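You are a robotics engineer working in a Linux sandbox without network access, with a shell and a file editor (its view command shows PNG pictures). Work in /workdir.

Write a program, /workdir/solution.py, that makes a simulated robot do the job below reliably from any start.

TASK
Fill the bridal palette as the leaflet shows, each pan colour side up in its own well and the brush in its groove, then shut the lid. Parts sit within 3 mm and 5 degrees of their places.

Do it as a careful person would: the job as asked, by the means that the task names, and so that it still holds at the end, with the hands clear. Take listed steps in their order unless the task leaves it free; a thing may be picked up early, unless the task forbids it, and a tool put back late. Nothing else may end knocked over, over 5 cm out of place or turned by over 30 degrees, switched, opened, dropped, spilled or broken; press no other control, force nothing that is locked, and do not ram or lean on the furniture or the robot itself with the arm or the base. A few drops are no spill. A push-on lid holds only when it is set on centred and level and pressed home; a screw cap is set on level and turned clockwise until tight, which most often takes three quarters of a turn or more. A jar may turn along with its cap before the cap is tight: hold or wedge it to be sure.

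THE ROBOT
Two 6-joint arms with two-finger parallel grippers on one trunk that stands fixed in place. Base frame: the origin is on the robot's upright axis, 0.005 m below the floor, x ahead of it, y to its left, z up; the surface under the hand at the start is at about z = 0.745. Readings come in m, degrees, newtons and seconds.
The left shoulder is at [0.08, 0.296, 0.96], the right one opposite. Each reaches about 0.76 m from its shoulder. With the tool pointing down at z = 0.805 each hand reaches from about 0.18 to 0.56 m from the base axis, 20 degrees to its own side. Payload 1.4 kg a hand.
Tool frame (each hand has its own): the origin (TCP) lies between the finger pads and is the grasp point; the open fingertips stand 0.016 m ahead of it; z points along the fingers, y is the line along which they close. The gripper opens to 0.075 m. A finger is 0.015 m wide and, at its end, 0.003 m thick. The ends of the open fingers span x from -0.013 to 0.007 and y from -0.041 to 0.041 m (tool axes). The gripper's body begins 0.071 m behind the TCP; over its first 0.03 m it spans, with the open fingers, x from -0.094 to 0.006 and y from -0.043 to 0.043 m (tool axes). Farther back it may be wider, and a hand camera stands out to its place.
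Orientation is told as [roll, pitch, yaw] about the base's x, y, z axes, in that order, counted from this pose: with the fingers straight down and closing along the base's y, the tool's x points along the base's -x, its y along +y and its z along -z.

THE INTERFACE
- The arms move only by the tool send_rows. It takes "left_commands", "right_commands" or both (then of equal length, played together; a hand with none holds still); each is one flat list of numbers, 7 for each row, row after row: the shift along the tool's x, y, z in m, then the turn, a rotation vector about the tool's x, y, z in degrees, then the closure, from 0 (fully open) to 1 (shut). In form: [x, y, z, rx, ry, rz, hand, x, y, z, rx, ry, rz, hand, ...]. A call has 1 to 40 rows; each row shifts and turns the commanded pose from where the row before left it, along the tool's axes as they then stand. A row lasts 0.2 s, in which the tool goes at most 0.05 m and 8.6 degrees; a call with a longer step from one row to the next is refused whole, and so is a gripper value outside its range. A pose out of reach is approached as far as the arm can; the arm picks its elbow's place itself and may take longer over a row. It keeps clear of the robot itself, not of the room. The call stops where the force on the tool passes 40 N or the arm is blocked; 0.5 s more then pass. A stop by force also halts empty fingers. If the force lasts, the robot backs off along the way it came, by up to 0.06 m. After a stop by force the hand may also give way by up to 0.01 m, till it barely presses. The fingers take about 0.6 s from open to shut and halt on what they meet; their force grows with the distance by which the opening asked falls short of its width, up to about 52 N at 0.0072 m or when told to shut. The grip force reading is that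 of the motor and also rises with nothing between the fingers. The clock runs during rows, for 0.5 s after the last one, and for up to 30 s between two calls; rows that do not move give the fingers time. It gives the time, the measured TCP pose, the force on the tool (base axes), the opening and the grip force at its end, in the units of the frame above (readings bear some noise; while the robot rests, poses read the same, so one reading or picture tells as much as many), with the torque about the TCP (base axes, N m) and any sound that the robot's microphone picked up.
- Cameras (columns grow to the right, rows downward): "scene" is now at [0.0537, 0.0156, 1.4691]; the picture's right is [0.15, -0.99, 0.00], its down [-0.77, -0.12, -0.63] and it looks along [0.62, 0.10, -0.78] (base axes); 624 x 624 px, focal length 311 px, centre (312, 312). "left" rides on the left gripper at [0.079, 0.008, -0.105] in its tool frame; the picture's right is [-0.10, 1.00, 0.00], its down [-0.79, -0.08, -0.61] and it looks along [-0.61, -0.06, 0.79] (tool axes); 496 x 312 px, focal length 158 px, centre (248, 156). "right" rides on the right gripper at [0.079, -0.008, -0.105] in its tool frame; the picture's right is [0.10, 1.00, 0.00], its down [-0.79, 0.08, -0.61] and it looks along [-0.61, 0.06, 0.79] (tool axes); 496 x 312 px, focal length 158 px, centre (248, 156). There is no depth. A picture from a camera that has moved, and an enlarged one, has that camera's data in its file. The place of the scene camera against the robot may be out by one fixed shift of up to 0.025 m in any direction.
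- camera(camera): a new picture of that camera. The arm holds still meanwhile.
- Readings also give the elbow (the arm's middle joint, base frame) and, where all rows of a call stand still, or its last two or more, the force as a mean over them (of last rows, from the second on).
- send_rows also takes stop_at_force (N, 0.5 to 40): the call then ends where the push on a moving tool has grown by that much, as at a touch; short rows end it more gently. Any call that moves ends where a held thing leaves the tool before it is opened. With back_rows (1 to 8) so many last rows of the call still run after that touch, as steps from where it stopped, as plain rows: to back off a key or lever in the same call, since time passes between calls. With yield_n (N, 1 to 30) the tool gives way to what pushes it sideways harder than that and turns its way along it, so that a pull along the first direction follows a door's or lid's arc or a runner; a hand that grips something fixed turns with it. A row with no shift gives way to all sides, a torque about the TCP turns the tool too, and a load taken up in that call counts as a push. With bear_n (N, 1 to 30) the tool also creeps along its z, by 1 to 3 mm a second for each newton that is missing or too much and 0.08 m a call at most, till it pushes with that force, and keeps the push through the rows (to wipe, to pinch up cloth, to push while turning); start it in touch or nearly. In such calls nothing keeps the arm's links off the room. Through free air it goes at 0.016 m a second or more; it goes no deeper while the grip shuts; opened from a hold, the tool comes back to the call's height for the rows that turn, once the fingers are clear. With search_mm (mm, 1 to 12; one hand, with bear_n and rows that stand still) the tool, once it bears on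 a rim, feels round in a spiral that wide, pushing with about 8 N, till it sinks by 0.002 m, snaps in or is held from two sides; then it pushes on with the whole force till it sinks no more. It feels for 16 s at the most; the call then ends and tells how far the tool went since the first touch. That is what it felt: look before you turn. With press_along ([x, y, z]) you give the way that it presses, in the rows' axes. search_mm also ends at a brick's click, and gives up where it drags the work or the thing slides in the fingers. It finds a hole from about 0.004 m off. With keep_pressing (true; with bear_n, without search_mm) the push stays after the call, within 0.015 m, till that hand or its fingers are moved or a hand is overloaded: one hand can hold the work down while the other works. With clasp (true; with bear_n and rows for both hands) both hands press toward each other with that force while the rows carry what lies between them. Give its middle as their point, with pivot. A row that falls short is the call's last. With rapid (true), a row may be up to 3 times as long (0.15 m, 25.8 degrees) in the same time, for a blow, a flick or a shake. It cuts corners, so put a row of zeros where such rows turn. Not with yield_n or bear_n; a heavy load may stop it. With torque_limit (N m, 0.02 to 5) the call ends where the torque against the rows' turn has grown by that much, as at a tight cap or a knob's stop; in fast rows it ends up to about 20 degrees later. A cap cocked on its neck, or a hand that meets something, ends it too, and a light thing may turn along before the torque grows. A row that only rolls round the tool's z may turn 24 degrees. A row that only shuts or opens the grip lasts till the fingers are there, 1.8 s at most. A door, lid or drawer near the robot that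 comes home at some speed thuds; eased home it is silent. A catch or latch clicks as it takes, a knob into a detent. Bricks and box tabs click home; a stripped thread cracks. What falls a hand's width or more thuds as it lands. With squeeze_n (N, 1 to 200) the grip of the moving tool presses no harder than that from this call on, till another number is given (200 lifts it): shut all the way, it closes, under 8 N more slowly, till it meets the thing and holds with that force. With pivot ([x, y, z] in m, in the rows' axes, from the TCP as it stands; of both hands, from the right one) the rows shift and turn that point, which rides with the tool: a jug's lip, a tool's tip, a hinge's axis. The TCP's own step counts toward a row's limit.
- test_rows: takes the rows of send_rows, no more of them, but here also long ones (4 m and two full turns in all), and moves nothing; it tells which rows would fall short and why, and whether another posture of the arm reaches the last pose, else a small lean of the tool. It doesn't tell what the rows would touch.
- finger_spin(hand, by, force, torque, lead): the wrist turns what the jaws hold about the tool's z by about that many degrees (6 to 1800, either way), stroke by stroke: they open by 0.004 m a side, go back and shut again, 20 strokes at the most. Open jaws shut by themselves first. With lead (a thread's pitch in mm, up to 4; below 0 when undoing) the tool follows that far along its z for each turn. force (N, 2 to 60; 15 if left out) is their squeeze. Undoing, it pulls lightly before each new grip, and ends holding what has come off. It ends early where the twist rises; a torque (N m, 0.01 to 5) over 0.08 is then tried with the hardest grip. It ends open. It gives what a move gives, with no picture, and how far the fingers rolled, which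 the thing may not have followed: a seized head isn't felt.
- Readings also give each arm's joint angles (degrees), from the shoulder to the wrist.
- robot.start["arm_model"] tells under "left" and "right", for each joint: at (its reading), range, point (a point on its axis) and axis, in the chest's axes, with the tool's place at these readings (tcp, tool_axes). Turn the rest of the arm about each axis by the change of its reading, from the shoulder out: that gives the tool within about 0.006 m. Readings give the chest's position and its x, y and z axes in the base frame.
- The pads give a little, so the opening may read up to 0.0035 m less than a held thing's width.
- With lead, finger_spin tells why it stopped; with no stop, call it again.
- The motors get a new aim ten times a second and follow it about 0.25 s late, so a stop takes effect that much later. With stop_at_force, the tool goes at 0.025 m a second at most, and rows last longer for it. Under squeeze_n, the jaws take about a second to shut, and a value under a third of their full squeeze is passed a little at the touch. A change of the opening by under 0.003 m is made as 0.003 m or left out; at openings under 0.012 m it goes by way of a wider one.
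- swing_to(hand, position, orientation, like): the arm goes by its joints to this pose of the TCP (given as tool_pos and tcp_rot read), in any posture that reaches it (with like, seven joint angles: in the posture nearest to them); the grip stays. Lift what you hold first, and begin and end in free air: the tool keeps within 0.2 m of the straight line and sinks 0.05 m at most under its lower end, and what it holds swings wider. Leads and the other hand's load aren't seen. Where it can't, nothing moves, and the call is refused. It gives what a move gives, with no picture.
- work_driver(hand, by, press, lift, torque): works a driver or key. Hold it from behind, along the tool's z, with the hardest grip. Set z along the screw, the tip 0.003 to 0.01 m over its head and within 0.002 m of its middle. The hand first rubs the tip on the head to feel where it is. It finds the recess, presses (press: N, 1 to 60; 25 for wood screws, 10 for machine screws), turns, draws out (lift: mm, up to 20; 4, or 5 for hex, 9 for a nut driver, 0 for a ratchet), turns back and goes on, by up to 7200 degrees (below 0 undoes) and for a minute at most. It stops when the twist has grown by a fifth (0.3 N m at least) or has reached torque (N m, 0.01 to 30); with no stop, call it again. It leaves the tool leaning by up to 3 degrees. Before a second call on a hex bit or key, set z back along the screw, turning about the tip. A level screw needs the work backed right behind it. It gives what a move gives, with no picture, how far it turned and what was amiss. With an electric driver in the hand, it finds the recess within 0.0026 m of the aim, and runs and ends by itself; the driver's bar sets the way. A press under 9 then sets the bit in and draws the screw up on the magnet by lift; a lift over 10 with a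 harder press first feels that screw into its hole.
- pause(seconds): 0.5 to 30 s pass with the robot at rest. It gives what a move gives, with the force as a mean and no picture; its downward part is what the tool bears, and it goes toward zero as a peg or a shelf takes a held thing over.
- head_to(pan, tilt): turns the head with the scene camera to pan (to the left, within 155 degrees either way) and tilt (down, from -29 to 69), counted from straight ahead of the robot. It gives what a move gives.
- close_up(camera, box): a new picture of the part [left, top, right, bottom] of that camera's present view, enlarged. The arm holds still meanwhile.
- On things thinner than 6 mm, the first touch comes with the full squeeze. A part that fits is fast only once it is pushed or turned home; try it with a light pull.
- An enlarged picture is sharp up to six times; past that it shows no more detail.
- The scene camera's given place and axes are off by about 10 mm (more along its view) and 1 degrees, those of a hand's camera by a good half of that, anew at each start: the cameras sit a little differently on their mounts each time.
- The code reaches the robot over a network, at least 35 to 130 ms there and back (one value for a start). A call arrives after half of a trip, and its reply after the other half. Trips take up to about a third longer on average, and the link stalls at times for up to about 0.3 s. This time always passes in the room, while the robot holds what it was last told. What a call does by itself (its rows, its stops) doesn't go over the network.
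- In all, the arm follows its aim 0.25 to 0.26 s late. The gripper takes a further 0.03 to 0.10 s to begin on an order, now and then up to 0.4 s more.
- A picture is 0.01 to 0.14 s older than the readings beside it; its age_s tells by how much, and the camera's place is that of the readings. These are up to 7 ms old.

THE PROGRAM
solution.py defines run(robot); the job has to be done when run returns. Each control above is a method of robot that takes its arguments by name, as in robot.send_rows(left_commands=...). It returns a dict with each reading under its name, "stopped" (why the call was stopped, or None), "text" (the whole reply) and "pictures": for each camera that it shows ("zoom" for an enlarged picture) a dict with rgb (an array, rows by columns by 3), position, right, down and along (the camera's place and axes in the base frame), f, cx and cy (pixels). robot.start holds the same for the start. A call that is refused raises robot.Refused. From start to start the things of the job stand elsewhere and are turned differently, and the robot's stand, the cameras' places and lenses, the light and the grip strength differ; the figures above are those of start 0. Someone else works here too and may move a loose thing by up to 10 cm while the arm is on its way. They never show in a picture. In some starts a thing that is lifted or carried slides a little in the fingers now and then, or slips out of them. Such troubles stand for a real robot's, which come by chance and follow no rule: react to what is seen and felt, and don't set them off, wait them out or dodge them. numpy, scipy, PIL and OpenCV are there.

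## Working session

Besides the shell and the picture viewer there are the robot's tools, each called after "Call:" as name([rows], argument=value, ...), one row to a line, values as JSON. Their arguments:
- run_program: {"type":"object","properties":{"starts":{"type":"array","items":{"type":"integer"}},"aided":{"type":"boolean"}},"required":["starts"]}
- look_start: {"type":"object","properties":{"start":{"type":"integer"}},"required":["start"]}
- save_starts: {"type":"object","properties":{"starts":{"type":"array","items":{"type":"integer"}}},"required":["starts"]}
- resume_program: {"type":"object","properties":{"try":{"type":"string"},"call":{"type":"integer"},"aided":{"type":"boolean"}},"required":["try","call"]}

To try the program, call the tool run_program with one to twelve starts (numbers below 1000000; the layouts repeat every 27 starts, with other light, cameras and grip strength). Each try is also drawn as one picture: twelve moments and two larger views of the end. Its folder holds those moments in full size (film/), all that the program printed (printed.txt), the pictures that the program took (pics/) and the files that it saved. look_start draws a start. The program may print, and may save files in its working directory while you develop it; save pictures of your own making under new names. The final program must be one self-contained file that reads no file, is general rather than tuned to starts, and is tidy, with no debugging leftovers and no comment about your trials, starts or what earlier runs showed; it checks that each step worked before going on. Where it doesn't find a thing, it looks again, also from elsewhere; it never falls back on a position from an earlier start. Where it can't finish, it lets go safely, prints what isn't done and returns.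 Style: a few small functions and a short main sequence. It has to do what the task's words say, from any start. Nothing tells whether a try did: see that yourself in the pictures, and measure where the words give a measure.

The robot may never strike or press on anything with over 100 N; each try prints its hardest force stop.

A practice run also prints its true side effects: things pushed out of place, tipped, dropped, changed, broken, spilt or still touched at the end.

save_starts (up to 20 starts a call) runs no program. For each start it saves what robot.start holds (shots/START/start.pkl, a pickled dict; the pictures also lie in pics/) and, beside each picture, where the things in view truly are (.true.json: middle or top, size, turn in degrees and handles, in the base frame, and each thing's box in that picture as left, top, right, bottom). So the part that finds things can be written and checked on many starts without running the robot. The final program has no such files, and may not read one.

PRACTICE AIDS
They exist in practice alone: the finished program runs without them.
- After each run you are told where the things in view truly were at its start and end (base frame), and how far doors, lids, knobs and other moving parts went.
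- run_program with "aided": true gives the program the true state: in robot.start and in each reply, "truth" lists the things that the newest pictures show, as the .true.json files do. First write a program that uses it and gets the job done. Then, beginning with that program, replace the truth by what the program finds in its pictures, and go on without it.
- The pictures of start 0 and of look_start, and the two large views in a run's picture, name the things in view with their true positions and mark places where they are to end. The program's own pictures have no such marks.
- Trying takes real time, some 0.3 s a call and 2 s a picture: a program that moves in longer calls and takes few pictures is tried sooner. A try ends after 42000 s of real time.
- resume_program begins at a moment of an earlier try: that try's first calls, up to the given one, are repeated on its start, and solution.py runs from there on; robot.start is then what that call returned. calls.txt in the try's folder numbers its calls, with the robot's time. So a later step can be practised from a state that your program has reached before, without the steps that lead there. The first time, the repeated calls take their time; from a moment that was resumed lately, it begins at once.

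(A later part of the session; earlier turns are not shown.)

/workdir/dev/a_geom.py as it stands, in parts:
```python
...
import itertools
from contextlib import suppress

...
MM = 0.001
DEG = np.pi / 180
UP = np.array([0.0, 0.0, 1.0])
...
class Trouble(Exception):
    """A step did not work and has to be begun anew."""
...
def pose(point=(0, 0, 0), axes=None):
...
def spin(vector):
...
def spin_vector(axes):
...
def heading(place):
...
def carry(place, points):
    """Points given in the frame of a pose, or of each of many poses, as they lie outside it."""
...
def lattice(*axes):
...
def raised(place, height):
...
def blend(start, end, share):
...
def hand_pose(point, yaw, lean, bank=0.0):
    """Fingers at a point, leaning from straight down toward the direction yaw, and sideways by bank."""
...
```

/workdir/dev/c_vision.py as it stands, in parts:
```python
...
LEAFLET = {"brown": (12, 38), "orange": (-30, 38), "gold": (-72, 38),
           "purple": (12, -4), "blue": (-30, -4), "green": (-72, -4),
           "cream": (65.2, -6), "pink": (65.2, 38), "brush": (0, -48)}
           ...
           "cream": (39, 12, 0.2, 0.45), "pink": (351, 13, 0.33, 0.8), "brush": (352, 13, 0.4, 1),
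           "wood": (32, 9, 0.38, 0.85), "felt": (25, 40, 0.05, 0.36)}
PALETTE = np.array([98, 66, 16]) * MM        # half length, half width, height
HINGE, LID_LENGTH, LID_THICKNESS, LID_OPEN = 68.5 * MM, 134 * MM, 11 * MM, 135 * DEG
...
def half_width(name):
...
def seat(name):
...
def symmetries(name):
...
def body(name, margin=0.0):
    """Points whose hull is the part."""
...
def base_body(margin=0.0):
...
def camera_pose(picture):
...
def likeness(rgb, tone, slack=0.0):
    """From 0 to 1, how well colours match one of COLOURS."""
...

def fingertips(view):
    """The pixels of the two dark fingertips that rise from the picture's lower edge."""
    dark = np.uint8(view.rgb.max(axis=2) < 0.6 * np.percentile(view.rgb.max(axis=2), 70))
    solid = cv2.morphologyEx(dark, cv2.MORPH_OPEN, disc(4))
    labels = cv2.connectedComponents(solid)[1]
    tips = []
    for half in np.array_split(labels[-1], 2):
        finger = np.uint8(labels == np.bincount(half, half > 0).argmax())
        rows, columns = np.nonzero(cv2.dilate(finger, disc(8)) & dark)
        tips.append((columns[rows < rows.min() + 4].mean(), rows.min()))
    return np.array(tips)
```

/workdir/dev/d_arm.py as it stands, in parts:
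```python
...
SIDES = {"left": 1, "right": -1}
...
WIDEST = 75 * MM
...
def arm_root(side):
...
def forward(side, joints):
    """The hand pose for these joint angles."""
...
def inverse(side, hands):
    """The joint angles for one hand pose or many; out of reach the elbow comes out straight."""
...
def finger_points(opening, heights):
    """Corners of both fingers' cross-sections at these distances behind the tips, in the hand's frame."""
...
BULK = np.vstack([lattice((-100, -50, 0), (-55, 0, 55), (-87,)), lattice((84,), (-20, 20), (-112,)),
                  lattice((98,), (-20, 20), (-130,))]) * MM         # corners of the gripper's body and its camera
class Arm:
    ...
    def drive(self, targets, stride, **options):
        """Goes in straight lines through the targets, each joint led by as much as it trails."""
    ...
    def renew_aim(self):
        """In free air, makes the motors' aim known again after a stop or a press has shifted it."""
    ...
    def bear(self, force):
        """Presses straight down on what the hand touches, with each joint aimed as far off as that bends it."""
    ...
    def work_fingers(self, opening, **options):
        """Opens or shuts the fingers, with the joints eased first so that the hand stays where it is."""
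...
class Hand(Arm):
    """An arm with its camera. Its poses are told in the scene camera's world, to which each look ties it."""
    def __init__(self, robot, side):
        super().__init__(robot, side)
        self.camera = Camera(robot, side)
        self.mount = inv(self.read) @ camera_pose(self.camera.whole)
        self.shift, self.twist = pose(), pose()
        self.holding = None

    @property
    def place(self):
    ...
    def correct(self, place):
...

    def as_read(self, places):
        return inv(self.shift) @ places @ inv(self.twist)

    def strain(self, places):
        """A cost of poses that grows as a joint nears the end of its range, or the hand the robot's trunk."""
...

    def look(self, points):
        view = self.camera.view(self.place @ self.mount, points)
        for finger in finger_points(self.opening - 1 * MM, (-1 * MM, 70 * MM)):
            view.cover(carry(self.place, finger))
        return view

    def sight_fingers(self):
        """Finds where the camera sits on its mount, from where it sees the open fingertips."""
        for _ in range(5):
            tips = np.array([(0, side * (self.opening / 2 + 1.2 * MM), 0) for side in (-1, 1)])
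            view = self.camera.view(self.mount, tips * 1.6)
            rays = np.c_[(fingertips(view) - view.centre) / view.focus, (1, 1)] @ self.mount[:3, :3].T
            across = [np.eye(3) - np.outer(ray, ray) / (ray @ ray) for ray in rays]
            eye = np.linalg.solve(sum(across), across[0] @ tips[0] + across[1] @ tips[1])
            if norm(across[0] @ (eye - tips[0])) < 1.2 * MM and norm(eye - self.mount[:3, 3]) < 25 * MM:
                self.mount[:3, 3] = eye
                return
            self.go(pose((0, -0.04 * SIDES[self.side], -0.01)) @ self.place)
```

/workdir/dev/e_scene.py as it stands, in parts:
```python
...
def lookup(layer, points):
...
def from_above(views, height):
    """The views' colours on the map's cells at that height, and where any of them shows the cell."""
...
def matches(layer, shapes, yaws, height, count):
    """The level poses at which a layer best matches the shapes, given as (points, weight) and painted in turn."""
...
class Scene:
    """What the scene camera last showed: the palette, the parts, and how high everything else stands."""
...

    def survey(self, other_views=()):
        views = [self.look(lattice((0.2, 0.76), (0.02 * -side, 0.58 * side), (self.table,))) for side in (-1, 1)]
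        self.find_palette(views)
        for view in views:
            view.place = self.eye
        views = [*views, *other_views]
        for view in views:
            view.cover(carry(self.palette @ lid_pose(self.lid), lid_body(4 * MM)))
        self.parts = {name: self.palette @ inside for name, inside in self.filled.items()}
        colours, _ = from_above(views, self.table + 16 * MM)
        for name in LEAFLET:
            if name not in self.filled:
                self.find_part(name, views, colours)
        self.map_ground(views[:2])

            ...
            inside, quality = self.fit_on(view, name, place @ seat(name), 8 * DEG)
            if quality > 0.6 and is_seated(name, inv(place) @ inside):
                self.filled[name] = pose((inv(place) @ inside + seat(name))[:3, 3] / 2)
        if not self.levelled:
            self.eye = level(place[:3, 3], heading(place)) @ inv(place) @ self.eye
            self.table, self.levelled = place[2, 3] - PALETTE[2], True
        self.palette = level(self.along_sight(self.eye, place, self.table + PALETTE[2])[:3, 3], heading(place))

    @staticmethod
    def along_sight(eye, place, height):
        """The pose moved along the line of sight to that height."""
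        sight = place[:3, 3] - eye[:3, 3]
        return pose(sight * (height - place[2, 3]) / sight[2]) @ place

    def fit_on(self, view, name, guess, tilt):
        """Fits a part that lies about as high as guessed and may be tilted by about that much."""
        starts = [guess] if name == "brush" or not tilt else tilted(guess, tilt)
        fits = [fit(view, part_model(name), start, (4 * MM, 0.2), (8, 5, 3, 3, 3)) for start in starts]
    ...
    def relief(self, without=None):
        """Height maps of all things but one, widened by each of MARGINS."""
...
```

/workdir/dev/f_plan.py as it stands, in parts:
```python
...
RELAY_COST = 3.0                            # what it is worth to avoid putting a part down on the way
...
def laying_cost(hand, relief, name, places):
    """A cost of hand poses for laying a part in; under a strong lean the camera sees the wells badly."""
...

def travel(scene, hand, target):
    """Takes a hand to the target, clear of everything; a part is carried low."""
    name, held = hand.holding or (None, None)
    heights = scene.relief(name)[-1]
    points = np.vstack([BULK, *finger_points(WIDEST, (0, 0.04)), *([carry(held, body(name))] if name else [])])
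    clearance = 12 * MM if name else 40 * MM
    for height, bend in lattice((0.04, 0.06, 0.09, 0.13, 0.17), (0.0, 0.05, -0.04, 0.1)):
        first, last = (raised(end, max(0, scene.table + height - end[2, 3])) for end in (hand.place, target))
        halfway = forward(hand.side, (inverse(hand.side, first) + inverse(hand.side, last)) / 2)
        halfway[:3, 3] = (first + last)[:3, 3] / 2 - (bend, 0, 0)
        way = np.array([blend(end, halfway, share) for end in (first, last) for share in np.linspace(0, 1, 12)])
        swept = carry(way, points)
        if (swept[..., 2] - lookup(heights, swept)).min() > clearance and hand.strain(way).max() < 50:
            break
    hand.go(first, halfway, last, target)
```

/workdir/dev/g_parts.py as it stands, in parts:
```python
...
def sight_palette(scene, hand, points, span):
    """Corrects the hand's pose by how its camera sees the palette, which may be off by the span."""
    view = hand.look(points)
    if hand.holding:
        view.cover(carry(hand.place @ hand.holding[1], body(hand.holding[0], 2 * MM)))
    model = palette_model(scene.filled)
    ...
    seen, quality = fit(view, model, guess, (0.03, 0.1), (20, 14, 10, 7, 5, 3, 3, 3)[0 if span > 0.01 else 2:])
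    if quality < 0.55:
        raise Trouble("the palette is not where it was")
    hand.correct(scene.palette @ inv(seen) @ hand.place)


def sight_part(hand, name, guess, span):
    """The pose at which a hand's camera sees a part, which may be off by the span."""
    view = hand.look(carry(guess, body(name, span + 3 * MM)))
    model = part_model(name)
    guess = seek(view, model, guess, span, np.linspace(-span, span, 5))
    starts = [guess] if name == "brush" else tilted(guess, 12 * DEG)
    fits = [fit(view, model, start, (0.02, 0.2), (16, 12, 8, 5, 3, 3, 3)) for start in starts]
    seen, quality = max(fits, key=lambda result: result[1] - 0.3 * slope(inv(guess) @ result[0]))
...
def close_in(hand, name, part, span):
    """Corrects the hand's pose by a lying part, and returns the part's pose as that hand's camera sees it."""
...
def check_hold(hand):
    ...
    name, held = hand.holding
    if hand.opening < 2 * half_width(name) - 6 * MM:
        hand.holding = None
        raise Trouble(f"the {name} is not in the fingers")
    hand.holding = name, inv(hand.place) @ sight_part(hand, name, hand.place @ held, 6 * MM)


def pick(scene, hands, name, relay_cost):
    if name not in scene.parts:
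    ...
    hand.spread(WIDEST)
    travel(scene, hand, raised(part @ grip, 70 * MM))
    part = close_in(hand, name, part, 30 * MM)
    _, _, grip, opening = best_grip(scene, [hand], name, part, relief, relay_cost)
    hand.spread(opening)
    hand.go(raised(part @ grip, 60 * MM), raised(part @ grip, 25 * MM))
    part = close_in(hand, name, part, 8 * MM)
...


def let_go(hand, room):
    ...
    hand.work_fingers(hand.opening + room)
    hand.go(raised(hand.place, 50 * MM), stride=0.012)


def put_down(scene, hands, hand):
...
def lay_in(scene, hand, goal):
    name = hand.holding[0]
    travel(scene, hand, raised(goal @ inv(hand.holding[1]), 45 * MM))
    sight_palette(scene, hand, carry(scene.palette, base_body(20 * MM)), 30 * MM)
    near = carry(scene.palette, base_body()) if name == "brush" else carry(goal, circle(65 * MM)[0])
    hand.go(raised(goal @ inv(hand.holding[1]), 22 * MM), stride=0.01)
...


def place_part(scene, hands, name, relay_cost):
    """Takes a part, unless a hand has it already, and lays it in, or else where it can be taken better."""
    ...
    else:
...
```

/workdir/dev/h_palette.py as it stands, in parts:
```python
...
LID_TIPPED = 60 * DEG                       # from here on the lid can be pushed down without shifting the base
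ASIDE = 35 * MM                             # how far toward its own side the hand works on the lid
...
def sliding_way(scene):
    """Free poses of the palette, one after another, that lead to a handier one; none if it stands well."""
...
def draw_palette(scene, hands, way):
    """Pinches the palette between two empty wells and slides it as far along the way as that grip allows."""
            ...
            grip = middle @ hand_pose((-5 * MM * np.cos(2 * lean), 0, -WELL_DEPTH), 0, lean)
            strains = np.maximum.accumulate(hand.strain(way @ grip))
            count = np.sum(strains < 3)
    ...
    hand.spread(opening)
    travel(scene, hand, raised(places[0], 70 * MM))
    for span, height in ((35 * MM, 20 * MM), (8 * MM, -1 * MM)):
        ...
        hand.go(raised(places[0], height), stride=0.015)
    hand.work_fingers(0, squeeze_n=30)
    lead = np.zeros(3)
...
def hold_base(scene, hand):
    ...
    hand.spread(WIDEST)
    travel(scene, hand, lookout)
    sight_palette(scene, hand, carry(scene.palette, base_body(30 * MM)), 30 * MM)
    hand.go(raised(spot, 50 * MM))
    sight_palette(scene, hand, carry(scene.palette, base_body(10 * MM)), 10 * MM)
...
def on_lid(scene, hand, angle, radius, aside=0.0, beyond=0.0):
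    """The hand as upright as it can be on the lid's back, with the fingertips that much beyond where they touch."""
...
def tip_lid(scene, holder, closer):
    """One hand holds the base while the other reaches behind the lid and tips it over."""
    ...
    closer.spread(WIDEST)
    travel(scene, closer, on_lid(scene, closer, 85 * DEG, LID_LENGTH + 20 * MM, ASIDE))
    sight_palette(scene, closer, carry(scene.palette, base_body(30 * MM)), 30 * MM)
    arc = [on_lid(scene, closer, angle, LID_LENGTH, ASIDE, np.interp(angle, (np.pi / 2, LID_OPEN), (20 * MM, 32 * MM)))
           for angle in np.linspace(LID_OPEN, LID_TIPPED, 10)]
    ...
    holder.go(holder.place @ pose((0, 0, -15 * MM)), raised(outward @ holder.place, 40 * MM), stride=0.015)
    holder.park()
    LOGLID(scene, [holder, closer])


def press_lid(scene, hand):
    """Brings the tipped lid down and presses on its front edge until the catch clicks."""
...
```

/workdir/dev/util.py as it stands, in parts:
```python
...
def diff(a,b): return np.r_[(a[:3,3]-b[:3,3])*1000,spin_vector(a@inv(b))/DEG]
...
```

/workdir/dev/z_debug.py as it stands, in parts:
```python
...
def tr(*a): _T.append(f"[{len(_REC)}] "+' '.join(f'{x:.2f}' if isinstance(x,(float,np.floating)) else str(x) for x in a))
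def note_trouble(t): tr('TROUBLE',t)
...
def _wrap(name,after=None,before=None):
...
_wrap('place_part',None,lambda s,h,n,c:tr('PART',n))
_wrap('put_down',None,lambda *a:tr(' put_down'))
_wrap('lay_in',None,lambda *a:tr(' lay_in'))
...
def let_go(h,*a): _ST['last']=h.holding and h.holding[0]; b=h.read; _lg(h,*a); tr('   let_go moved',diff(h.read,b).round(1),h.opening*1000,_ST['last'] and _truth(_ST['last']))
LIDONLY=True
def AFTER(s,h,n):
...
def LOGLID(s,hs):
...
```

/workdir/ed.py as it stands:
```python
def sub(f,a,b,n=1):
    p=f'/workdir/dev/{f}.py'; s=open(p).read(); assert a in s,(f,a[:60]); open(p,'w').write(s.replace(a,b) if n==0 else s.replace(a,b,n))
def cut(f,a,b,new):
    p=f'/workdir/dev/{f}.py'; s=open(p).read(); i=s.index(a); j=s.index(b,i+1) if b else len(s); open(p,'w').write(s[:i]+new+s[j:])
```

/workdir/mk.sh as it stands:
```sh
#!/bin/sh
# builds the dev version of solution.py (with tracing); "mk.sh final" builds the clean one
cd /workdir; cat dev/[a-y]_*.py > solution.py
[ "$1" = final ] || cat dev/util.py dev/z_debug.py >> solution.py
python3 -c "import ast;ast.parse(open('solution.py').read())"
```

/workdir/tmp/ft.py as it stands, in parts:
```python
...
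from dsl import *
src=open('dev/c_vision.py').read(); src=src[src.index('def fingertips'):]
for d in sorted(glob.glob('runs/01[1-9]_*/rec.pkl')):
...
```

```bash
cd /workdir && python3 - <<'E'
from ed import *
sub('c_vision','def fingertips(view):','def fingertips(view, darkness):')
sub('c_vision','< 0.6 * np.percentile','< darkness * np.percentile')
sub('c_vision','''           "wood": (32''','''           "lid": (350, 14, 0.18, 1), "wood": (32''')
sub('d_arm','''        for _ in range(5):
            tips''','''        for darkness in (0.42, 0.36, 0.5) * 2:
            tips''')
sub('d_arm','fingertips(view) -','fingertips(view, darkness) -')
sub('d_arm','< 1.2 * MM and norm(eye','< 0.8 * MM and norm(eye')
sub('d_arm','''        self.shift, self.twist = pose(), pose()
''','''        self.shift, self.twist = pose(), pose()
        self.corrections = []
''')
sub('d_arm','''    def as_read(''','''    def remember(self):
        self.corrections.append(np.r_[self.shift[:3, 3], spin_vector(self.twist)])

    def recall(self, other):
        """Goes back to the usual correction, since the last look may have been at a thing that had been moved."""
        if self.corrections or other.corrections:
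            self.shift = pose(np.median(self.corrections * 2 + other.corrections[:3], axis=0)[:3])
        if self.corrections:
            self.twist = pose(axes=spin(np.median(self.corrections, axis=0)[3:]))

    def as_read(''')
cut('d_arm','    def go(','    def look','''    def over(self, place, height):
        """The pose raised by that height, and drawn toward the shoulder as far as the arm needs it."""
        inward = (arm_root(self.side) - place[:3, 3]) * (1, 1, 0)
        shares = np.linspace(0, 2 * height, 8)
        places = np.array([pose(UP * height + inward * share) @ place for share in shares])
        return places[np.argmin(self.strain(places) + 40 * shares)]

    def go(self, *places, stride=0.03, **options):
        self.drive([self.as_read(place) for place in places], stride, **options)

    def touch_down(self, target, beyond):
        """Sinks to the target, and on by no more than beyond. Tells whether something bears the hand."""
        for depth in np.arange(4 * MM, beyond + 1 * MM, 4 * MM):
            self.go(raised(target, -depth), stride=0.005)
            if (self.place - target)[2, 3] + depth > 3.5 * MM:
                return True
        return False

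    def park(self):
        rest = self.shift @ hand_pose((0.25, 0.48 * SIDES[self.side], 0.92), 0, 0) @ self.twist
        rise = max(0, 0.9 - self.read[2, 3])
        for way in ([self.over(self.place, rise / 2), self.over(self.place, rise), rest], [rest]):
            if norm((rest - self.place)[:3, 3]) > 0.03:
                with suppress(Trouble):
                    self.go(*way, stride=0.04)
        self.renew_aim()

''')
cut('f_plan','def travel',None,'''def travel(scene, hand, target):
    """Takes a hand to the target, clear of everything; a part is carried low."""
    name, held = hand.holding or (None, None)
    heights = scene.relief(name)[-1]
    points = np.vstack([BULK, *finger_points(WIDEST, (0, 0.04)), *([carry(held, body(name))] if name else [])])
    clearance = 12 * MM if name else 40 * MM
    choices = []
    for height, bend in lattice((0.04, 0.06, 0.09, 0.13, 0.17), (0.0, 0.05, -0.04, 0.1)):
        first, last = (hand.over(end, max(0, scene.table + height - end[2, 3])) for end in (hand.place, target))
        halfway = forward(hand.side, (inverse(hand.side, first) + inverse(hand.side, last)) / 2)
        halfway[:3, 3] = (first + last)[:3, 3] / 2 - (bend, 0, 0)
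        way = np.array([blend(end, halfway, share) for end in (first, last) for share in np.linspace(0, 1, 12)])
        swept = carry(way, points)
        lack = max(0, clearance - (swept[..., 2] - lookup(heights, swept)).min())
        choices.append((500 * lack + 20 * height + 4 * abs(bend) + max(3, hand.strain(way).max()), first, halfway, last))
    hand.go(*min(choices, key=lambda choice: choice[0])[1:], target)
''')
sub('g_parts','if quality < 0.55:','if quality < (0.62 if span > 0.01 else 0.52):')
sub('g_parts','''    hand.correct(scene.palette @ inv(seen) @ hand.place)
''','''    hand.correct(scene.palette @ inv(seen) @ hand.place)


def visit_palette(scene, hand, lookout):
    """Takes a hand to a pose over the palette and corrects it there."""
    travel(scene, hand, lookout)
    span = 30 * MM if hand.corrections else 45 * MM
    sight_palette(scene, hand, carry(scene.palette, base_body(span)), span)
    hand.remember()
''')
sub('g_parts','''    travel(scene, hand, raised(part @ grip, 70 * MM))
    part = close_in(hand, name, part, 30 * MM)
''','''    travel(scene, hand, hand.over(part @ grip, 70 * MM))
    part = close_in(hand, name, part, 30 * MM if hand.corrections else 45 * MM)
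''')
sub('g_parts','hand.go(raised(part @ grip, 60 * MM), raised','hand.go(hand.over(part @ grip, 60 * MM), raised')
sub('g_parts','''    travel(scene, hand, raised(goal @ inv(hand.holding[1]), 45 * MM))
    sight_palette(scene, hand, carry(scene.palette, base_body(20 * MM)), 30 * MM)
''','''    visit_palette(scene, hand, hand.over(goal @ inv(hand.holding[1]), 45 * MM))
''')
sub('g_parts','''    if hand.opening < 2 * half_width(name) - 6 * MM:
        hand.holding = None
        raise Trouble(f"the {name} is not in the fingers")
    hand.holding = name, inv(hand.place) @ sight_part(hand, name, hand.place @ held, 6 * MM)
''','''    if not hand.still_holds():
        raise Trouble(f"the {name} is not in the fingers")
    for span in (6 * MM, 18 * MM):
        with suppress(Trouble):
            hand.holding = name, inv(hand.place) @ sight_part(hand, name, hand.place @ held, span)
            return
    raise Trouble(f"the {name} sits badly in the fingers")
''')
sub('d_arm','''    def remember(''','''    def still_holds(self):
        if self.holding and self.opening < 2 * half_width(self.holding[0]) - 6 * MM:
            self.holding = None
        return bool(self.holding)

    def remember(''')
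sub('g_parts','hand.go(raised(hand.place, 50 * MM), stride=0.012)','hand.go(raised(hand.place, 15 * MM), hand.over(hand.place, 50 * MM), stride=0.012)')
cut('g_parts','def place_part',None,'''def place_part(scene, hands, name, attempt):
    """Takes a part, unless a hand has one already, and lays it in, or else where it can be taken better."""
    holder = next((hand for hand in hands if hand.holding), None)
    hand = holder or pick(scene, hands, name, RELAY_COST * attempt)
    name, held = hand.holding
    goals = scene.palette @ seat(name) @ symmetries(name)
    costs = laying_cost(hand, scene.relief(name), name, goals @ inv(held))
    if costs.min() > RELAY_COST * attempt + 1.5 or (holder and attempt % 3 == 0):
        put_down(scene, hands, hand)
    else:
        lay_in(scene, hand, goals[np.argmin(costs)])
''')
cut('h_palette','    travel(scene, hand, raised(places[0], 70','    hand.work_fingers(0, squeeze_n=30)','''    visit_palette(scene, hand, hand.over(places[0], 70 * MM))
    hand.go(raised(places[0], 20 * MM), stride=0.015)
    sight_palette(scene, hand, carry(scene.palette, base_body(8 * MM)), 8 * MM)
    hand.go(raised(places[0], -1 * MM), stride=0.015)
''')
sub('h_palette','strains = np.maximum.accumulate(hand.strain(way @ grip))','strains = np.maximum.accumulate(np.maximum(hand.strain(way @ grip), hand.strain(raised(way @ grip, 25 * MM))))')
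sub('h_palette','''    travel(scene, hand, lookout)
    sight_palette(scene, hand, carry(scene.palette, base_body(30 * MM)), 30 * MM)
''','''    visit_palette(scene, hand, lookout)
''')
sub('h_palette','''    travel(scene, closer, on_lid(scene, closer, 85 * DEG, LID_LENGTH + 20 * MM, ASIDE))
    sight_palette(scene, closer, carry(scene.palette, base_body(30 * MM)), 30 * MM)
''','''    visit_palette(scene, closer, on_lid(scene, closer, 85 * DEG, LID_LENGTH + 20 * MM, ASIDE))
''')
sub('h_palette','''    holder.park()
    LOGLID(scene, [holder, closer])
''','''    holder.park()
''')
cut('h_palette','def press_lid',None,'''def lower_lid(scene, hand):
    arc = [on_lid(scene, hand, angle, 112 * MM, ASIDE) for angle in np.linspace(LID_TIPPED, 4 * DEG, 9)]
    hand.go(raised(arc[0], 50 * MM))
    hand.go(*arc, stride=0.012)


def press_lid(scene, hand):
    """Presses on the lid's front edge, harder and harder, until the catch clicks."""
    front = on_lid(scene, hand, 2 * DEG, 118 * MM)
    hand.go(hand.over(front, 0.12), raised(front, 25 * MM))
    if hand.touch_down(raised(front, 10 * MM), 24 * MM):
        for force in (12, 20, 28, 35):
            if "click" not in hand.heard:
                hand.bear(force)
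                LOGLID(scene, [hand, hand])
        hand.bear(0)


def shut_lid(scene, hands):
    holder, closer = hands if scene.palette[1, 3] < 0 else hands[::-1]
    closer.heard = ""
    tip_lid(scene, holder, closer)
    down = False
    for _ in range(5):
        with suppress(Trouble):
            (press_lid if down else lower_lid)(scene, closer)
        closer.park()
        down = scene.find_lid()
        if down and "click" in closer.heard:
            return
    raise Trouble("the lid does not shut")
''')
sub('e_scene','''    def survey(self''','''    def turn_head(self, pan, tilt):
        self.robot.head_to(pan=pan, tilt=tilt)
        self.eye, self.levelled = camera_pose(self.robot.camera(camera="scene")["pictures"]["scene"]), False

    def survey(self''')
sub('e_scene','''    @staticmethod
    def along_sight''','''    def find_lid(self):
        """Whether the lid lies flat on the palette; if it does, it tells anew where the palette stands."""
        top = self.palette[2, 3]
        colours, _ = from_above([self.look(carry(self.palette, base_body(0.12)))], top + LID_THICKNESS)
        yaws = heading(self.palette) + np.arange(-40, 41, 2) * DEG
        (place, score), = matches(likeness(colours, "lid"), [(base_body(14 * MM), -1), (base_body(), 1)], yaws, top, 1)
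        tr("NOTE lid score", score, diff(place, self.palette))
        if score > 0.55:
            self.palette = place
        return score > 0.55

    @staticmethod
    def along_sight''')
cut('i_main','def run',None,'''MOST_TRIES = 8


def stand_back(scene, hands):
    """Takes the hands out of the scene camera's sight; one that holds a part stays low."""
    for hand, other in (hands, hands[::-1]):
        hand.recall(other)
        if hand.holding:
            hand.renew_aim()
            travel(scene, hand, hand_pose((0.27, 0.42 * SIDES[hand.side], scene.table + 45 * MM), 0, 0))
        if not hand.still_holds():
            hand.park()


def look_elsewhere(scene, hands, attempt):
    """Surveys the table with the head turned another way, and with each hand's camera over its half."""
    views = []
    for hand in hands:
        if not hand.holding:
            side = SIDES[hand.side]
            hand.go(hand_pose((0.38 + 0.06 * (attempt % 2), (0.14 + 0.09 * (attempt % 3)) * side, scene.table + 0.17), 0, 0))
            views.append(hand.look(lattice((0.25, 0.75), (-0.1 * side, 0.55 * side), (scene.table,))))
            hand.park()
    scene.turn_head(10 * (-1) ** attempt, 55 + 4 * (attempt % 3))
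    scene.survey(views)


def next_step(scene, hands, tries):
    """Looks at everything anew and does what is due. Tells whether more remains that can be done."""
    stand_back(scene, hands)
    seen = False
    with suppress(Trouble):
        scene.survey()
        seen = True
    if not seen:
        tries["look"] += 1
        look_elsewhere(scene, hands, tries["look"])
    if tries["draw"] < 5 and not any(hand.holding for hand in hands) and not scene.filled:
        way = sliding_way(scene)
        if way is not None:
            tries["draw"] += 1
            draw_palette(scene, hands, way)
            return True
    name = min([name for name in LEAFLET if name not in scene.filled and name not in SKIP] or ["lid"], key=lambda name: tries[name] // 5)
    tries[name] += 1
    if name == "lid":
        shut_lid(scene, hands)
        return False
    if name not in scene.parts and not any(hand.holding for hand in hands):
        look_elsewhere(scene, hands, tries[name])
    place_part(scene, hands, name, tries[name])
    return True


def give_up(scene, hands, reason):
    for hand in hands:
        with suppress(Trouble, scene.robot.Refused):
            if hand.still_holds():
                put_down(scene, hands, hand)
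            hand.park()
    undone = [f"the {name} is not laid in" for name in LEAFLET if name not in scene.filled] + ["the lid is not shut"]
    print(f"Not done: {', '.join(undone)}. Last trouble: {reason}.")


def run(robot):
    scene, hands = Scene(robot), [Hand(robot, side) for side in SIDES]
    for hand in hands:
        hand.park()
        hand.sight_fingers()
    tries, reason = Counter(), "a part does not stay in its place"
    while max(tries.values(), default=0) < MOST_TRIES:
        try:
            if not next_step(scene, hands, tries):
                print("The palette is filled and its lid is shut.")
                return
        except (Trouble, robot.Refused) as trouble:
            note_trouble(trouble)
            reason = str(trouble)
            tries[reason] += 1
    give_up(scene, hands, reason)
''')
sub('a_geom','from contextlib','from collections import Counter\nfrom contextlib')
sub('z_debug','LIDONLY=True','SKIP=()')
sub('z_debug',"_wrap('put_down'","_wrap('shut_lid',None,lambda *a:tr('LID'))\n_wrap('look_elsewhere',None,lambda *a:tr('NOTE elsewhere'))\n_wrap('put_down'")
E
./mk.sh
```

```text
(no output)
```

Call:
run_program(starts=[0,6,22,1], aided=true)

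```text
start 0: the program ran to its end; ended at 695 s after 536 calls; force stops 0; side effects: none; picture: runs/015_start0/film.png
truly, at the start (base frame, m): bridal palette middle [0.478, 0.057, 0.753], turned -78.0 degrees; eyeshadow pan middle [0.494, -0.151, 0.759], turned 118.0 degrees; eyeshadow pan middle [0.377, 0.271, 0.759], turned -7.0 degrees; eyeshadow pan middle [0.489, -0.086, 0.759], turned 84.0 degrees; eyeshadow pan middle [0.417, 0.196, 0.759], turned 32.0 degrees; eyeshadow pan middle [0.535, 0.327, 0.759], turned -83.0 degrees; eyeshadow pan middle [0.448, 0.319, 0.759], turned 84.0 degrees; blusher pan middle [0.529, 0.23, 0.759], turned 84.0 degrees; highlighter pan middle [0.574, -0.149, 0.759], turned -55.0 degrees; eyeshadow brush middle [0.658, -0.27, 0.751], turned 9.0 degrees; pan board middle [0.466, 0.274, 0.749], turned -83.0 degrees; palette lid middle [0.6, 0.083, 0.803], turned to 135.0 degrees (shut 0.0, open 135.0); brush board middle [0.52, -0.173, 0.755], turned -83.0 degrees
truly, at the end (base frame, m): bridal palette middle [0.389, 0.036, 0.753], turned -85.0 degrees; eyeshadow pan middle [0.421, 0.111, 0.761], turned 155.0 degrees; eyeshadow pan middle [0.424, 0.069, 0.761], turned -42.0 degrees; eyeshadow pan middle [0.428, 0.027, 0.761], turned 52.0 degrees; eyeshadow pan middle [0.378, 0.107, 0.761], turned 5.0 degrees; eyeshadow pan middle [0.382, 0.065, 0.761], turned -126.0 degrees; eyeshadow pan middle [0.386, 0.023, 0.761], turned 41.0 degrees; blusher pan middle [0.433, -0.025, 0.761], turned 95.0 degrees; highlighter pan middle [0.39, -0.03, 0.761], turned -85.0 degrees; eyeshadow brush middle [0.341, 0.033, 0.763], turned -84.0 degrees; pan board middle [0.466, 0.274, 0.749], turned -83.0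 degrees; brush board middle [0.52, -0.173, 0.755], turned -83.0 degrees
truly, parts that move: palette lid turns from 0 (shut) to 135 (open) degrees: 135 at the start, -0 to 135 on the way, 0 at the end
Not done: the lid is not shut. Last trouble: the palette is not to be seen.

start 6: the program ran to its end; ended at 818 s after 612 calls; force stops 0; side effects: none; picture: runs/015_start6/film.png
truly, at the start (base frame, m): bridal palette middle [0.547, -0.046, 0.747], turned 3.0 degrees; eyeshadow pan middle [0.651, -0.274, 0.753], turned -143.0 degrees; eyeshadow pan middle [0.528, 0.149, 0.753], turned 14.0 degrees; eyeshadow pan middle [0.558, -0.21, 0.753], turned 5.0 degrees; eyeshadow pan middle [0.483, 0.095, 0.753], turned 176.0 degrees; eyeshadow pan middle [0.563, 0.208, 0.753], turned 104.0 degrees; eyeshadow pan middle [0.459, 0.162, 0.753], turned -77.0 degrees; blusher pan middle [0.606, 0.104, 0.753], turned -91.0 degrees; highlighter pan middle [0.582, -0.292, 0.753], turned 35.0 degrees; eyeshadow brush middle [0.421, -0.202, 0.745], turned 32.0 degrees; palette lid middle [0.54, 0.078, 0.797], turned to 135.0 degrees (shut 0.0, open 135.0); pan board middle [0.527, 0.142, 0.743], turned -85.0 degrees; brush board middle [0.566, -0.292, 0.75], turned -85.0 degrees
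truly, at the end (base frame, m): bridal palette middle [0.357, -0.056, 0.747], turned -96.0 degrees; eyeshadow pan middle [0.402, 0.012, 0.755], turned -105.0 degrees; eyeshadow pan middle [0.398, -0.03, 0.755], turned -28.0 degrees; eyeshadow pan middle [0.393, -0.071, 0.755], turned 46.0 degrees; eyeshadow pan middle [0.36, 0.017, 0.755], turned -167.0 degrees; eyeshadow pan middle [0.356, -0.025, 0.755], turned 72.0 degrees; eyeshadow pan middle [0.351, -0.067, 0.755], turned -89.0 degrees; blusher pan middle [0.389, -0.125, 0.755], turned -96.0 degrees; highlighter pan middle [0.344, -0.119, 0.755], turned -6.0 degrees; eyeshadow brush middle [0.309, -0.049, 0.755], turned -96.0 degrees; brush board middle [0.566, -0.292, 0.75], turned -85.0 degrees
truly, parts that move: palette lid turns from 0 (shut) to 135 (open) degrees: 135 at the start, 134.9 to 135 on the way, 135 at the end
Not done: the brush is not laid in, the lid is not shut. Last trouble: the brush is not where it was.

start 22: the program ran to its end; ended at 955 s after 755 calls; force stops 0; side effects: none; picture: runs/015_start22/film.png
truly, at the start (base frame, m): bridal palette middle [0.531, -0.164, 0.751], turned 109.0 degrees; eyeshadow pan middle [0.545, -0.327, 0.757], turned 167.0 degrees; eyeshadow pan middle [0.455, 0.114, 0.757], turned -163.0 degrees; eyeshadow pan middle [0.549, -0.412, 0.757], turned 136.0 degrees; eyeshadow pan middle [0.528, 0.05, 0.757], turned 131.0 degrees; eyeshadow pan middle [0.596, 0.109, 0.757], turned -88.0 degrees; eyeshadow pan middle [0.439, 0.021, 0.757], turned -58.0 degrees; blusher pan middle [0.599, 0.019, 0.757], turned -93.0 degrees; highlighter pan middle [0.677, -0.471, 0.755], turned 61.0 degrees; eyeshadow brush middle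 [0.451, -0.392, 0.765], turned -88.0 degrees; palette lid middle [0.414, -0.204, 0.801], turned to 135.0 degrees (shut 0.0, open 135.0); brush board middle [0.542, -0.388, 0.753], turned -88.0 degrees
truly, at the end (base frame, m): bridal palette middle [0.402, -0.153, 0.751], turned -93.0 degrees; eyeshadow pan middle [0.444, -0.083, 0.759], turned -84.0 degrees; eyeshadow pan middle [0.442, -0.125, 0.759], turned -173.0 degrees; eyeshadow pan middle [0.402, -0.081, 0.759], turned 109.0 degrees; eyeshadow pan middle [0.398, -0.165, 0.759], turned -80.0 degrees; blusher pan middle [0.436, -0.221, 0.759], turned 87.0 degrees; highlighter pan middle [0.393, -0.218, 0.759], turned 87.0 degrees; brush board middle [0.542, -0.388, 0.753], turned -88.0 degrees; palette lid middle [0.401, -0.153, 0.769], turned to 0.0 degrees (shut 0.0, open 135.0)
truly, parts that move: palette lid turns from 0 (shut) to 135 (open) degrees: 135 at the start, 0 to 135 on the way, 0 at the end
Not done: the lid is not shut. Last trouble: the palette is not to be seen.

start 1: the program ran to its end; ended at 947 s after 703 calls; force stops 0; side effects: none; picture: runs/015_start1/film.png
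truly, at the start (base frame, m): bridal palette middle [0.464, 0.073, 0.74], turned -90.0 degrees; eyeshadow pan middle [0.422, -0.1, 0.746], turned 166.0 degrees; eyeshadow pan middle [0.455, 0.299, 0.746], turned -177.0 degrees; eyeshadow pan middle [0.49, -0.154, 0.746], turned -165.0 degrees; eyeshadow pan middle [0.396, 0.267, 0.746], turned -49.0 degrees; eyeshadow pan middle [0.565, 0.248, 0.746], turned 45.0 degrees; eyeshadow pan middle [0.402, 0.215, 0.746], turned -84.0 degrees; blusher pan middle [0.46, 0.354, 0.746], turned -18.0 degrees; highlighter pan middle [0.624, -0.071, 0.746], turned -121.0 degrees; eyeshadow brush middle [0.514, -0.274, 0.738], turned 171.0 degrees; pan board middle [0.48, 0.296, 0.736], turned -84.0 degrees; brush board middle [0.531, -0.151, 0.742], turned -84.0 degrees; palette lid middle [0.588, 0.073, 0.79], turned to 135.0 degrees (shut 0.0, open 135.0)
truly, at the end (base frame, m): bridal palette middle [0.381, 0.056, 0.74], turned -90.0 degrees; eyeshadow pan middle [0.418, 0.128, 0.748], turned 177.0 degrees; eyeshadow pan middle [0.418, 0.086, 0.748], turned 97.0 degrees; eyeshadow pan middle [0.418, 0.044, 0.748], turned -148.0 degrees; eyeshadow pan middle [0.376, 0.127, 0.748], turned -77.0 degrees; eyeshadow pan middle [0.376, 0.085, 0.748], turned 7.0 degrees; eyeshadow pan middle [0.377, 0.044, 0.748], turned -70.0 degrees; blusher pan middle [0.418, -0.009, 0.751], turned -1.0 degrees; highlighter pan middle [0.375, 0.0, 0.752], turned -179.0 degrees; eyeshadow brush middle [0.285, -0.065, 0.738], turned -81.0 degrees; pan board middle [0.48, 0.296, 0.736], turned -84.0 degrees
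truly, parts that move: palette lid turns from 0 (shut) to 135 (open) degrees: 135 at the start, 135 to 135 on the way, 135 at the end
Not done: the cream is not laid in, the pink is not laid in, the brush is not laid in, the lid is not shut. Last trouble: the cream is not in the fingers.
```

```bash
cd /workdir; python3 sm.py runs/015_* | sed 's/  */ /g' | cut -c1-210 | uniq | head -150
```

```text
== runs/015_start0
 -> 0 pal [0.47, 0.055, 0.774] -77.78 
[9] DRAW to [0.37, 0.025] -90.00 via [0.38, 0.049] -85.93 L0 !![13] the palette is not where it was -> 0 pal [0.424, 0.025, 0.774] -72.38 
[17] DRAW to [0.37, 0.031] -90.00 via [0.38, 0.049] -84.13 L0 -> 0 pal [0.372, 0.032, 0.774] -88.40 
[36] brown R28 R24 [0.44 0.44 2.71] tilt 0.1 yaw -40.1 -> 1 TRUE brown [ 0.3 -0.4 0. ] 0
[68] orange L12 L15 [-0.07 -0.98 4.65] tilt 0.5 yaw -40.5 -> 2 TRUE orange [ 0.3 -0.9 0. ] 0
[95] gold R21 R22 [ 0.68 -0.24 4.86] tilt 0.3 yaw 29.8 -> 3 TRUE gold [ 0.3 -0.5 0. ] 0
[124] purple L11 L15 [ 0.61 -0.09 4.14] tilt 0.3 yaw 39.5 -> 4 TRUE purple [-0.1 -0.4 0. ] 0
[156] blue L11 L16 [-0.13 0.63 4.81] tilt 0.1 yaw 40.5 NOTE elsewhere -> 5 ['brush'] TRUE blue [-0.2 0.1 0. ] 0
[205] green L11 L15 [0.77 2.4 6.33] tilt 1.0 yaw -30.4 -> 6 TRUE green [ 0.8 -0.5 0. ] 0
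[231] cream R21 R21 [ 0.35 -0.47 6.84] tilt 0.5 yaw -0.0 -> 6 TRUE cream [-0.3 0.7 3. ] 10
[261] cream L20 !![276] the cream is not in the fingers -> 7 TRUE cream [-0.4 1.3 0. ] 0
[280] pink L16 L16 [0.21 0.78 5.31] tilt 0.3 yaw 0.6 -> 8 TRUE pink [-0.6 0.5 0. ] 0
[316] brush R37 DOWN R38 -> 8 TRUE brush [124. -61.2 -10. ] 105
[337] brush R0 R1 [ 0.32 -0.63 7.23] tilt 0.2 yaw 0.2 -> 9 TRUE brush [-2.2 0. 2. ] 105
[369] LID R20 L13 NOTE lid score 0.56 [2.45 1.39 0. 0. 0. 0. ] NOTE click NOTE lid score 0.27 [18. 2. 0. 0. 0. 2.] NOTE lid score 0.27 [18. 2. 0. 0. 0. 2.] NOTE lid score 0.27 [18. 2. 0. 0. 0. 2.] NOTE lid scor

== runs/015_start1
 -> 0 pal [0.459, 0.09, 0.78] -89.28 
[9] DRAW to [0.37, 0.066] -90.00 via [0.41, 0.078] -89.52 L0 -> 0 pal [0.374, 0.068, 0.78] -89.73 
[28] brown R12 R15 [0.32 0.39 3.31] tilt 0.3 yaw 20.3 -> 1 TRUE brown [-0.7 0.2 0. ] 0
[54] orange L8 NOTE stopped in row 6 (left hand): the held thing left the tool; the commanded pose is now the measured one !![63] the left arm was stopped short L0 -> 1 TRUE brown [-0.7 0.2 0. ] 0
[69] orange L9 L15 [-0.97 -1.45 4.76] tilt 0.4 yaw 10.0 -> 2 TRUE orange [ 0.3 -0.5 0. ] 0
[95] gold L16 L19 [-0.38 0.52 4.25] tilt 0.4 yaw 10.1 -> 3 TRUE gold [-0.7 -0.3 0. ] 0
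[127] purple L15 L15 [0.02 0.03 2.34] tilt 0.3 yaw 10.0 -> 4 TRUE purple [-0.9 0.2 0. ] 0
[155] blue L11 L14 [-0.31 0.02 3.71] tilt 0.3 yaw -39.8 -> 5 TRUE blue [-0.9 -0.5 0. ] 0
[181] green L11 L15 [-0.83 -0.22 3.35] tilt 0.2 yaw -29.9 -> 6 TRUE green [-0.9 -0.3 0. ] 0
[211] cream R42 DOWN R38 -> 6 TRUE cream [-54.1 3.2 0. ] 0
[238] cream R15 R15 [-3.26 0.67 7.4 ] tilt 0.3 yaw 0.1 -> 6 TRUE cream [-4.1 0.1 3. ] 11
[278] cream L21 L17 [-2.9 -2.32 5.26] tilt 0.3 yaw 0.3 -> 6 TRUE cream [-4.1 -1.9 6. ] 0
[312] cream R8 R3 [-6.29 2.25 4.33] tilt 1.3 yaw 0.4 -> 6 TRUE cream [-8.2 4. 6. ] 0
[352] cream R24 R15 [-4.73 4.72 5.18] tilt 0.8 yaw -0.2 -> 6 TRUE cream [-5.2 3. 6. ] 0
[392] pink L15 L15 [-1.2 -1.09 4.6 ] tilt 0.5 yaw -0.0 -> 6 TRUE pink [-1.2 -1. 3. ] 10
[422] pink R10 R19 [-6.98 3.99 6.72] tilt 1.2 yaw 0.2 -> 6 TRUE pink [-8.2 5. 6. ] 0
[462] pink L23 L15 [-2.65 -1.77 4.93] tilt 0.2 yaw 0.1 -> 6 TRUE pink [-3.2 -3. 6. ] 0
[500] pink L22 L15 [-2.2 -1.52 5.33] tilt 0.9 yaw -0.4 -> 6 TRUE pink [-3.2 -3. 6. ] 0
[532] pink L23 L16 [-0.12 -0.62 4.63] tilt 0.2 yaw 0.2 -> 6 TRUE pink [-0.2 -2. 3. ] 11
[566] brush R13 R13 !![584] the palette is not where it was R0 -> 6 TRUE pink [-0.2 -2. 3. ] 11
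[590] brush R13 !![592] the palette is not where it was R0 -> 6 TRUE pink [-0.2 -2. 3. ] 11
[598] brush DOWN R13 -> 6 TRUE brush [118. -49. -10.] 123
[609] brush L8 L15 !![627] the palette is not where it was L0 -> 6 TRUE brush [-345. -51. 29.] 22
[631] brush L15 !![633] the palette is not where it was L0 -> 6 TRUE brush [-346. -50. 29.] 22
[637] cream DOWN L15 -> 6 TRUE brush [121. -48. -10.] 15
[647] cream R23 R16 [-7.25 4.85 6.35] tilt 1.1 yaw 0.3 -> 6 TRUE cream [-8.2 7. 6. ] 0
[687] cream R27 !![702] the cream is not in the fingers

== runs/015_start22
 -> 0 pal [0.521, -0.159, 0.77] 108.75 
[9] DRAW to [0.37, -0.147] -90.00 via [0.37, -0.159] 162.50 R0 -> 0 pal [0.389, -0.148, 0.77] -93.15 
[28] brown R14 R15 [ 2.54 -1.17 5.94] tilt 0.1 yaw 29.8 -> 1 TRUE brown [ 0. -0.3 0. ] 0
[68] orange L19 L24 [-1.26 -0.4 5.42] tilt 0.1 yaw -10.1 -> 2 TRUE orange [-0. -0.5 0. ] 0
[96] gold R11 !![111] the gold is not in the fingers -> 2 TRUE orange [-0. -0.5 0. ] 0
[115] gold R9 R9 [ 2.24 -0.04 5.04] tilt 0.2 yaw 19.9 -> 3 TRUE gold [-0. -0.7 0. ] 0
[147] purple R12 R15 [ 0.33 -1.01 5.4 ] tilt 0.4 yaw -19.9 -> 4 TRUE purple [ 0.2 -0.4 0. ] 0
[175] blue L20 L24 [-0.16 -0.79 5.27] tilt 0.4 yaw -29.6 -> 5 TRUE blue [ 0.2 -0.6 0. ] 0
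[207] green L19 L18 [-1.74 0.18 5.61] tilt 1.5 yaw -20.0 -> 6 TRUE green [0.1 0.2 0. ] 0
[241] cream R43 !![256] the cream is not in the fingers -> 6 TRUE green [0.1 0.2 0. ] 0
[260] cream R44 DOWN R38 -> 6 TRUE cream [-53. 1.6 0. ] 0
[288] cream R15 R18 [0.46 1.76 1.56] tilt 0.2 yaw 0.1 -> 7 TRUE cream [ 0.2 -0.6 0. ] 0
[318] pink L37 DOWN L36 -> 7 TRUE pink [ 0.2 -44.6 0. ] 0
[344] pink R20 R16 [2.45 2.62 4.36] tilt 0.5 yaw -0.0 -> 7 TRUE pink [ 2.9 -0.4 3. ] 11
[384] pink R24 R14 [0.1 0.89 0.78] tilt 0.3 yaw 0.1 -> 8 TRUE pink [-0.1 -0.5 0. ] 0
[416] brush R3 R1 [0.9 0.62 5.26] tilt 0.6 yaw 0.1 -> 8 TRUE brush [-0.5 -0.1 0. ] 12
[448] brush L30 L27 [-1.22 -1.51 4.16] tilt 0.4 yaw -0.9 -> 8 TRUE brush [-0.5 -0.1 0. ] 15
[486] brush L26 L31 !![504] the palette is not where it was L0 -> 8 TRUE brush [-551.8 -103.1 28. ] 26
[508] brush L31 [-1.94 -0.77 5.22] tilt 0.5 yaw -0.4 -> 8 TRUE brush [-0.5 -0.1 0. ] 15
[530] brush R10 R15 [-1.01 2.41 7.55] tilt 0.3 yaw 0.9 -> 9 TRUE brush [-3.4 -1.2 2. ] 40
[570] LID L20 R11 NOTE lid score 0.66 [ 1.85 -2.34 0. 0. 0. 0. ] NOTE click NOTE lid score 0.49 [-2. 2. 0. 0. 0. 0.] NOTE lid score 0.49 [-2. 2. 0. 0. 0. 0.] NOTE lid score 0.49 [-2. 2. 0. 0. 0. 0.] NOTE lid sc

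== runs/015_start6
 -> 0 ['orange', 'green'] pal [0.541, -0.046, 0.783] 2.55 
[9] DRAW to [0.33, -0.064] -100.00 via [0.32, -0.082] 2.55 R28 -> 0 pal [0.352, -0.057, 0.783] -97.34 
[28] brown R12 R15 [-0.7 -0.14 4.59] tilt 0.4 yaw -40.5 -> 1 TRUE brown [ 0.5 -0.2 0. ] 0
[66] orange L15 L15 [0.9 2.17 5.65] tilt 0.5 yaw -39.9 -> 2 TRUE orange [ 1.2 -0.2 0. ] 0
[92] gold R26 R26 [ 1.03 -0.99 5.07] tilt 0.2 yaw -40.5 -> 3 TRUE gold [0.8 0.6 0. ] 0
[132] purple L12 L15 [-0.14 0.36 5.24] tilt 0.2 yaw -10.0 -> 4 TRUE purple [ 0.6 -0.5 0. ] 0
[162] blue L14 L15 [0.5 0.18 2.96] tilt 0.3 yaw -29.9 NOTE elsewhere -> 5 TRUE blue [ 1.3 -0.5 0. ] 0
[203] green L10 L18 [-0.47 1.06 5.72] tilt 0.5 yaw 20.1 -> 6 TRUE green [ 1. -0.7 0. ] 0
[239] cream R15 R12 [-0.79 2.87 7.55] tilt 0.8 yaw 0.0 NOTE elsewhere -> 6 TRUE cream [0.4 5. 4. ] 12
[292] cream R20 R1 [ 2.58 -3.87 9.71] tilt 1.3 yaw -0.2 -> 6 TRUE cream [2. 0.1 3. ] 11
[332] cream L20 L15 [-0.01 -0.57 4.17] tilt 0.2 yaw -0.0 -> 7 TRUE cream [-1. -0.2 0. ] 0
[366] pink L30 !![381] the pink is not in the fingers -> 7 TRUE cream [-1. -0.2 0. ] 0
[385] pink L30 L30 [ 0.86 -0.67 4.81] tilt 0.5 yaw 0.1 -> 7 TRUE pink [-0.2 -0.8 3. ] 10
[417] pink R10 R18 [ 1.37 -1.33 5.55] tilt 0.3 yaw -0.0 -> 7 TRUE pink [-0.2 -0.8 3. ] 11
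[453] pink R9 R18 [ 1.17 -0.95 4.98] tilt 0.2 yaw 0.2 -> 8 TRUE pink [-0.5 1.2 0. ] 0
[489] brush R19 DOWN R15 -> 8 TRUE brush [-160.8 -1.1 -10. ] 165
[508] brush L9 L16 !![522] the palette is not where it was L0 -> 8 TRUE brush [-449.2 -69.6 32. ] 161
[526] brush DOWN L16 -> 8 TRUE brush [-201. -1.3 -10. ] 165
[537] brush L22 L13 !![551] the palette is not where it was L0 -> 8 TRUE brush [-448. -71.5 34. ] 161
[555] brush L13 !![557] the palette is not where it was L0 -> 8 TRUE brush [-447.8 -73.5 32. ] 161
[561] brush DOWN L13 -> 8 TRUE brush [-159.7 -49.2 -10. ] 165
[573] brush R10 !![577] the brush is not where it was -> 8 TRUE brush [-242.9 -3.7 -10. ] 13
[581] brush R23 R22 [ 2.34 -0.49 6.04] tilt 0.6 yaw -0.0
```

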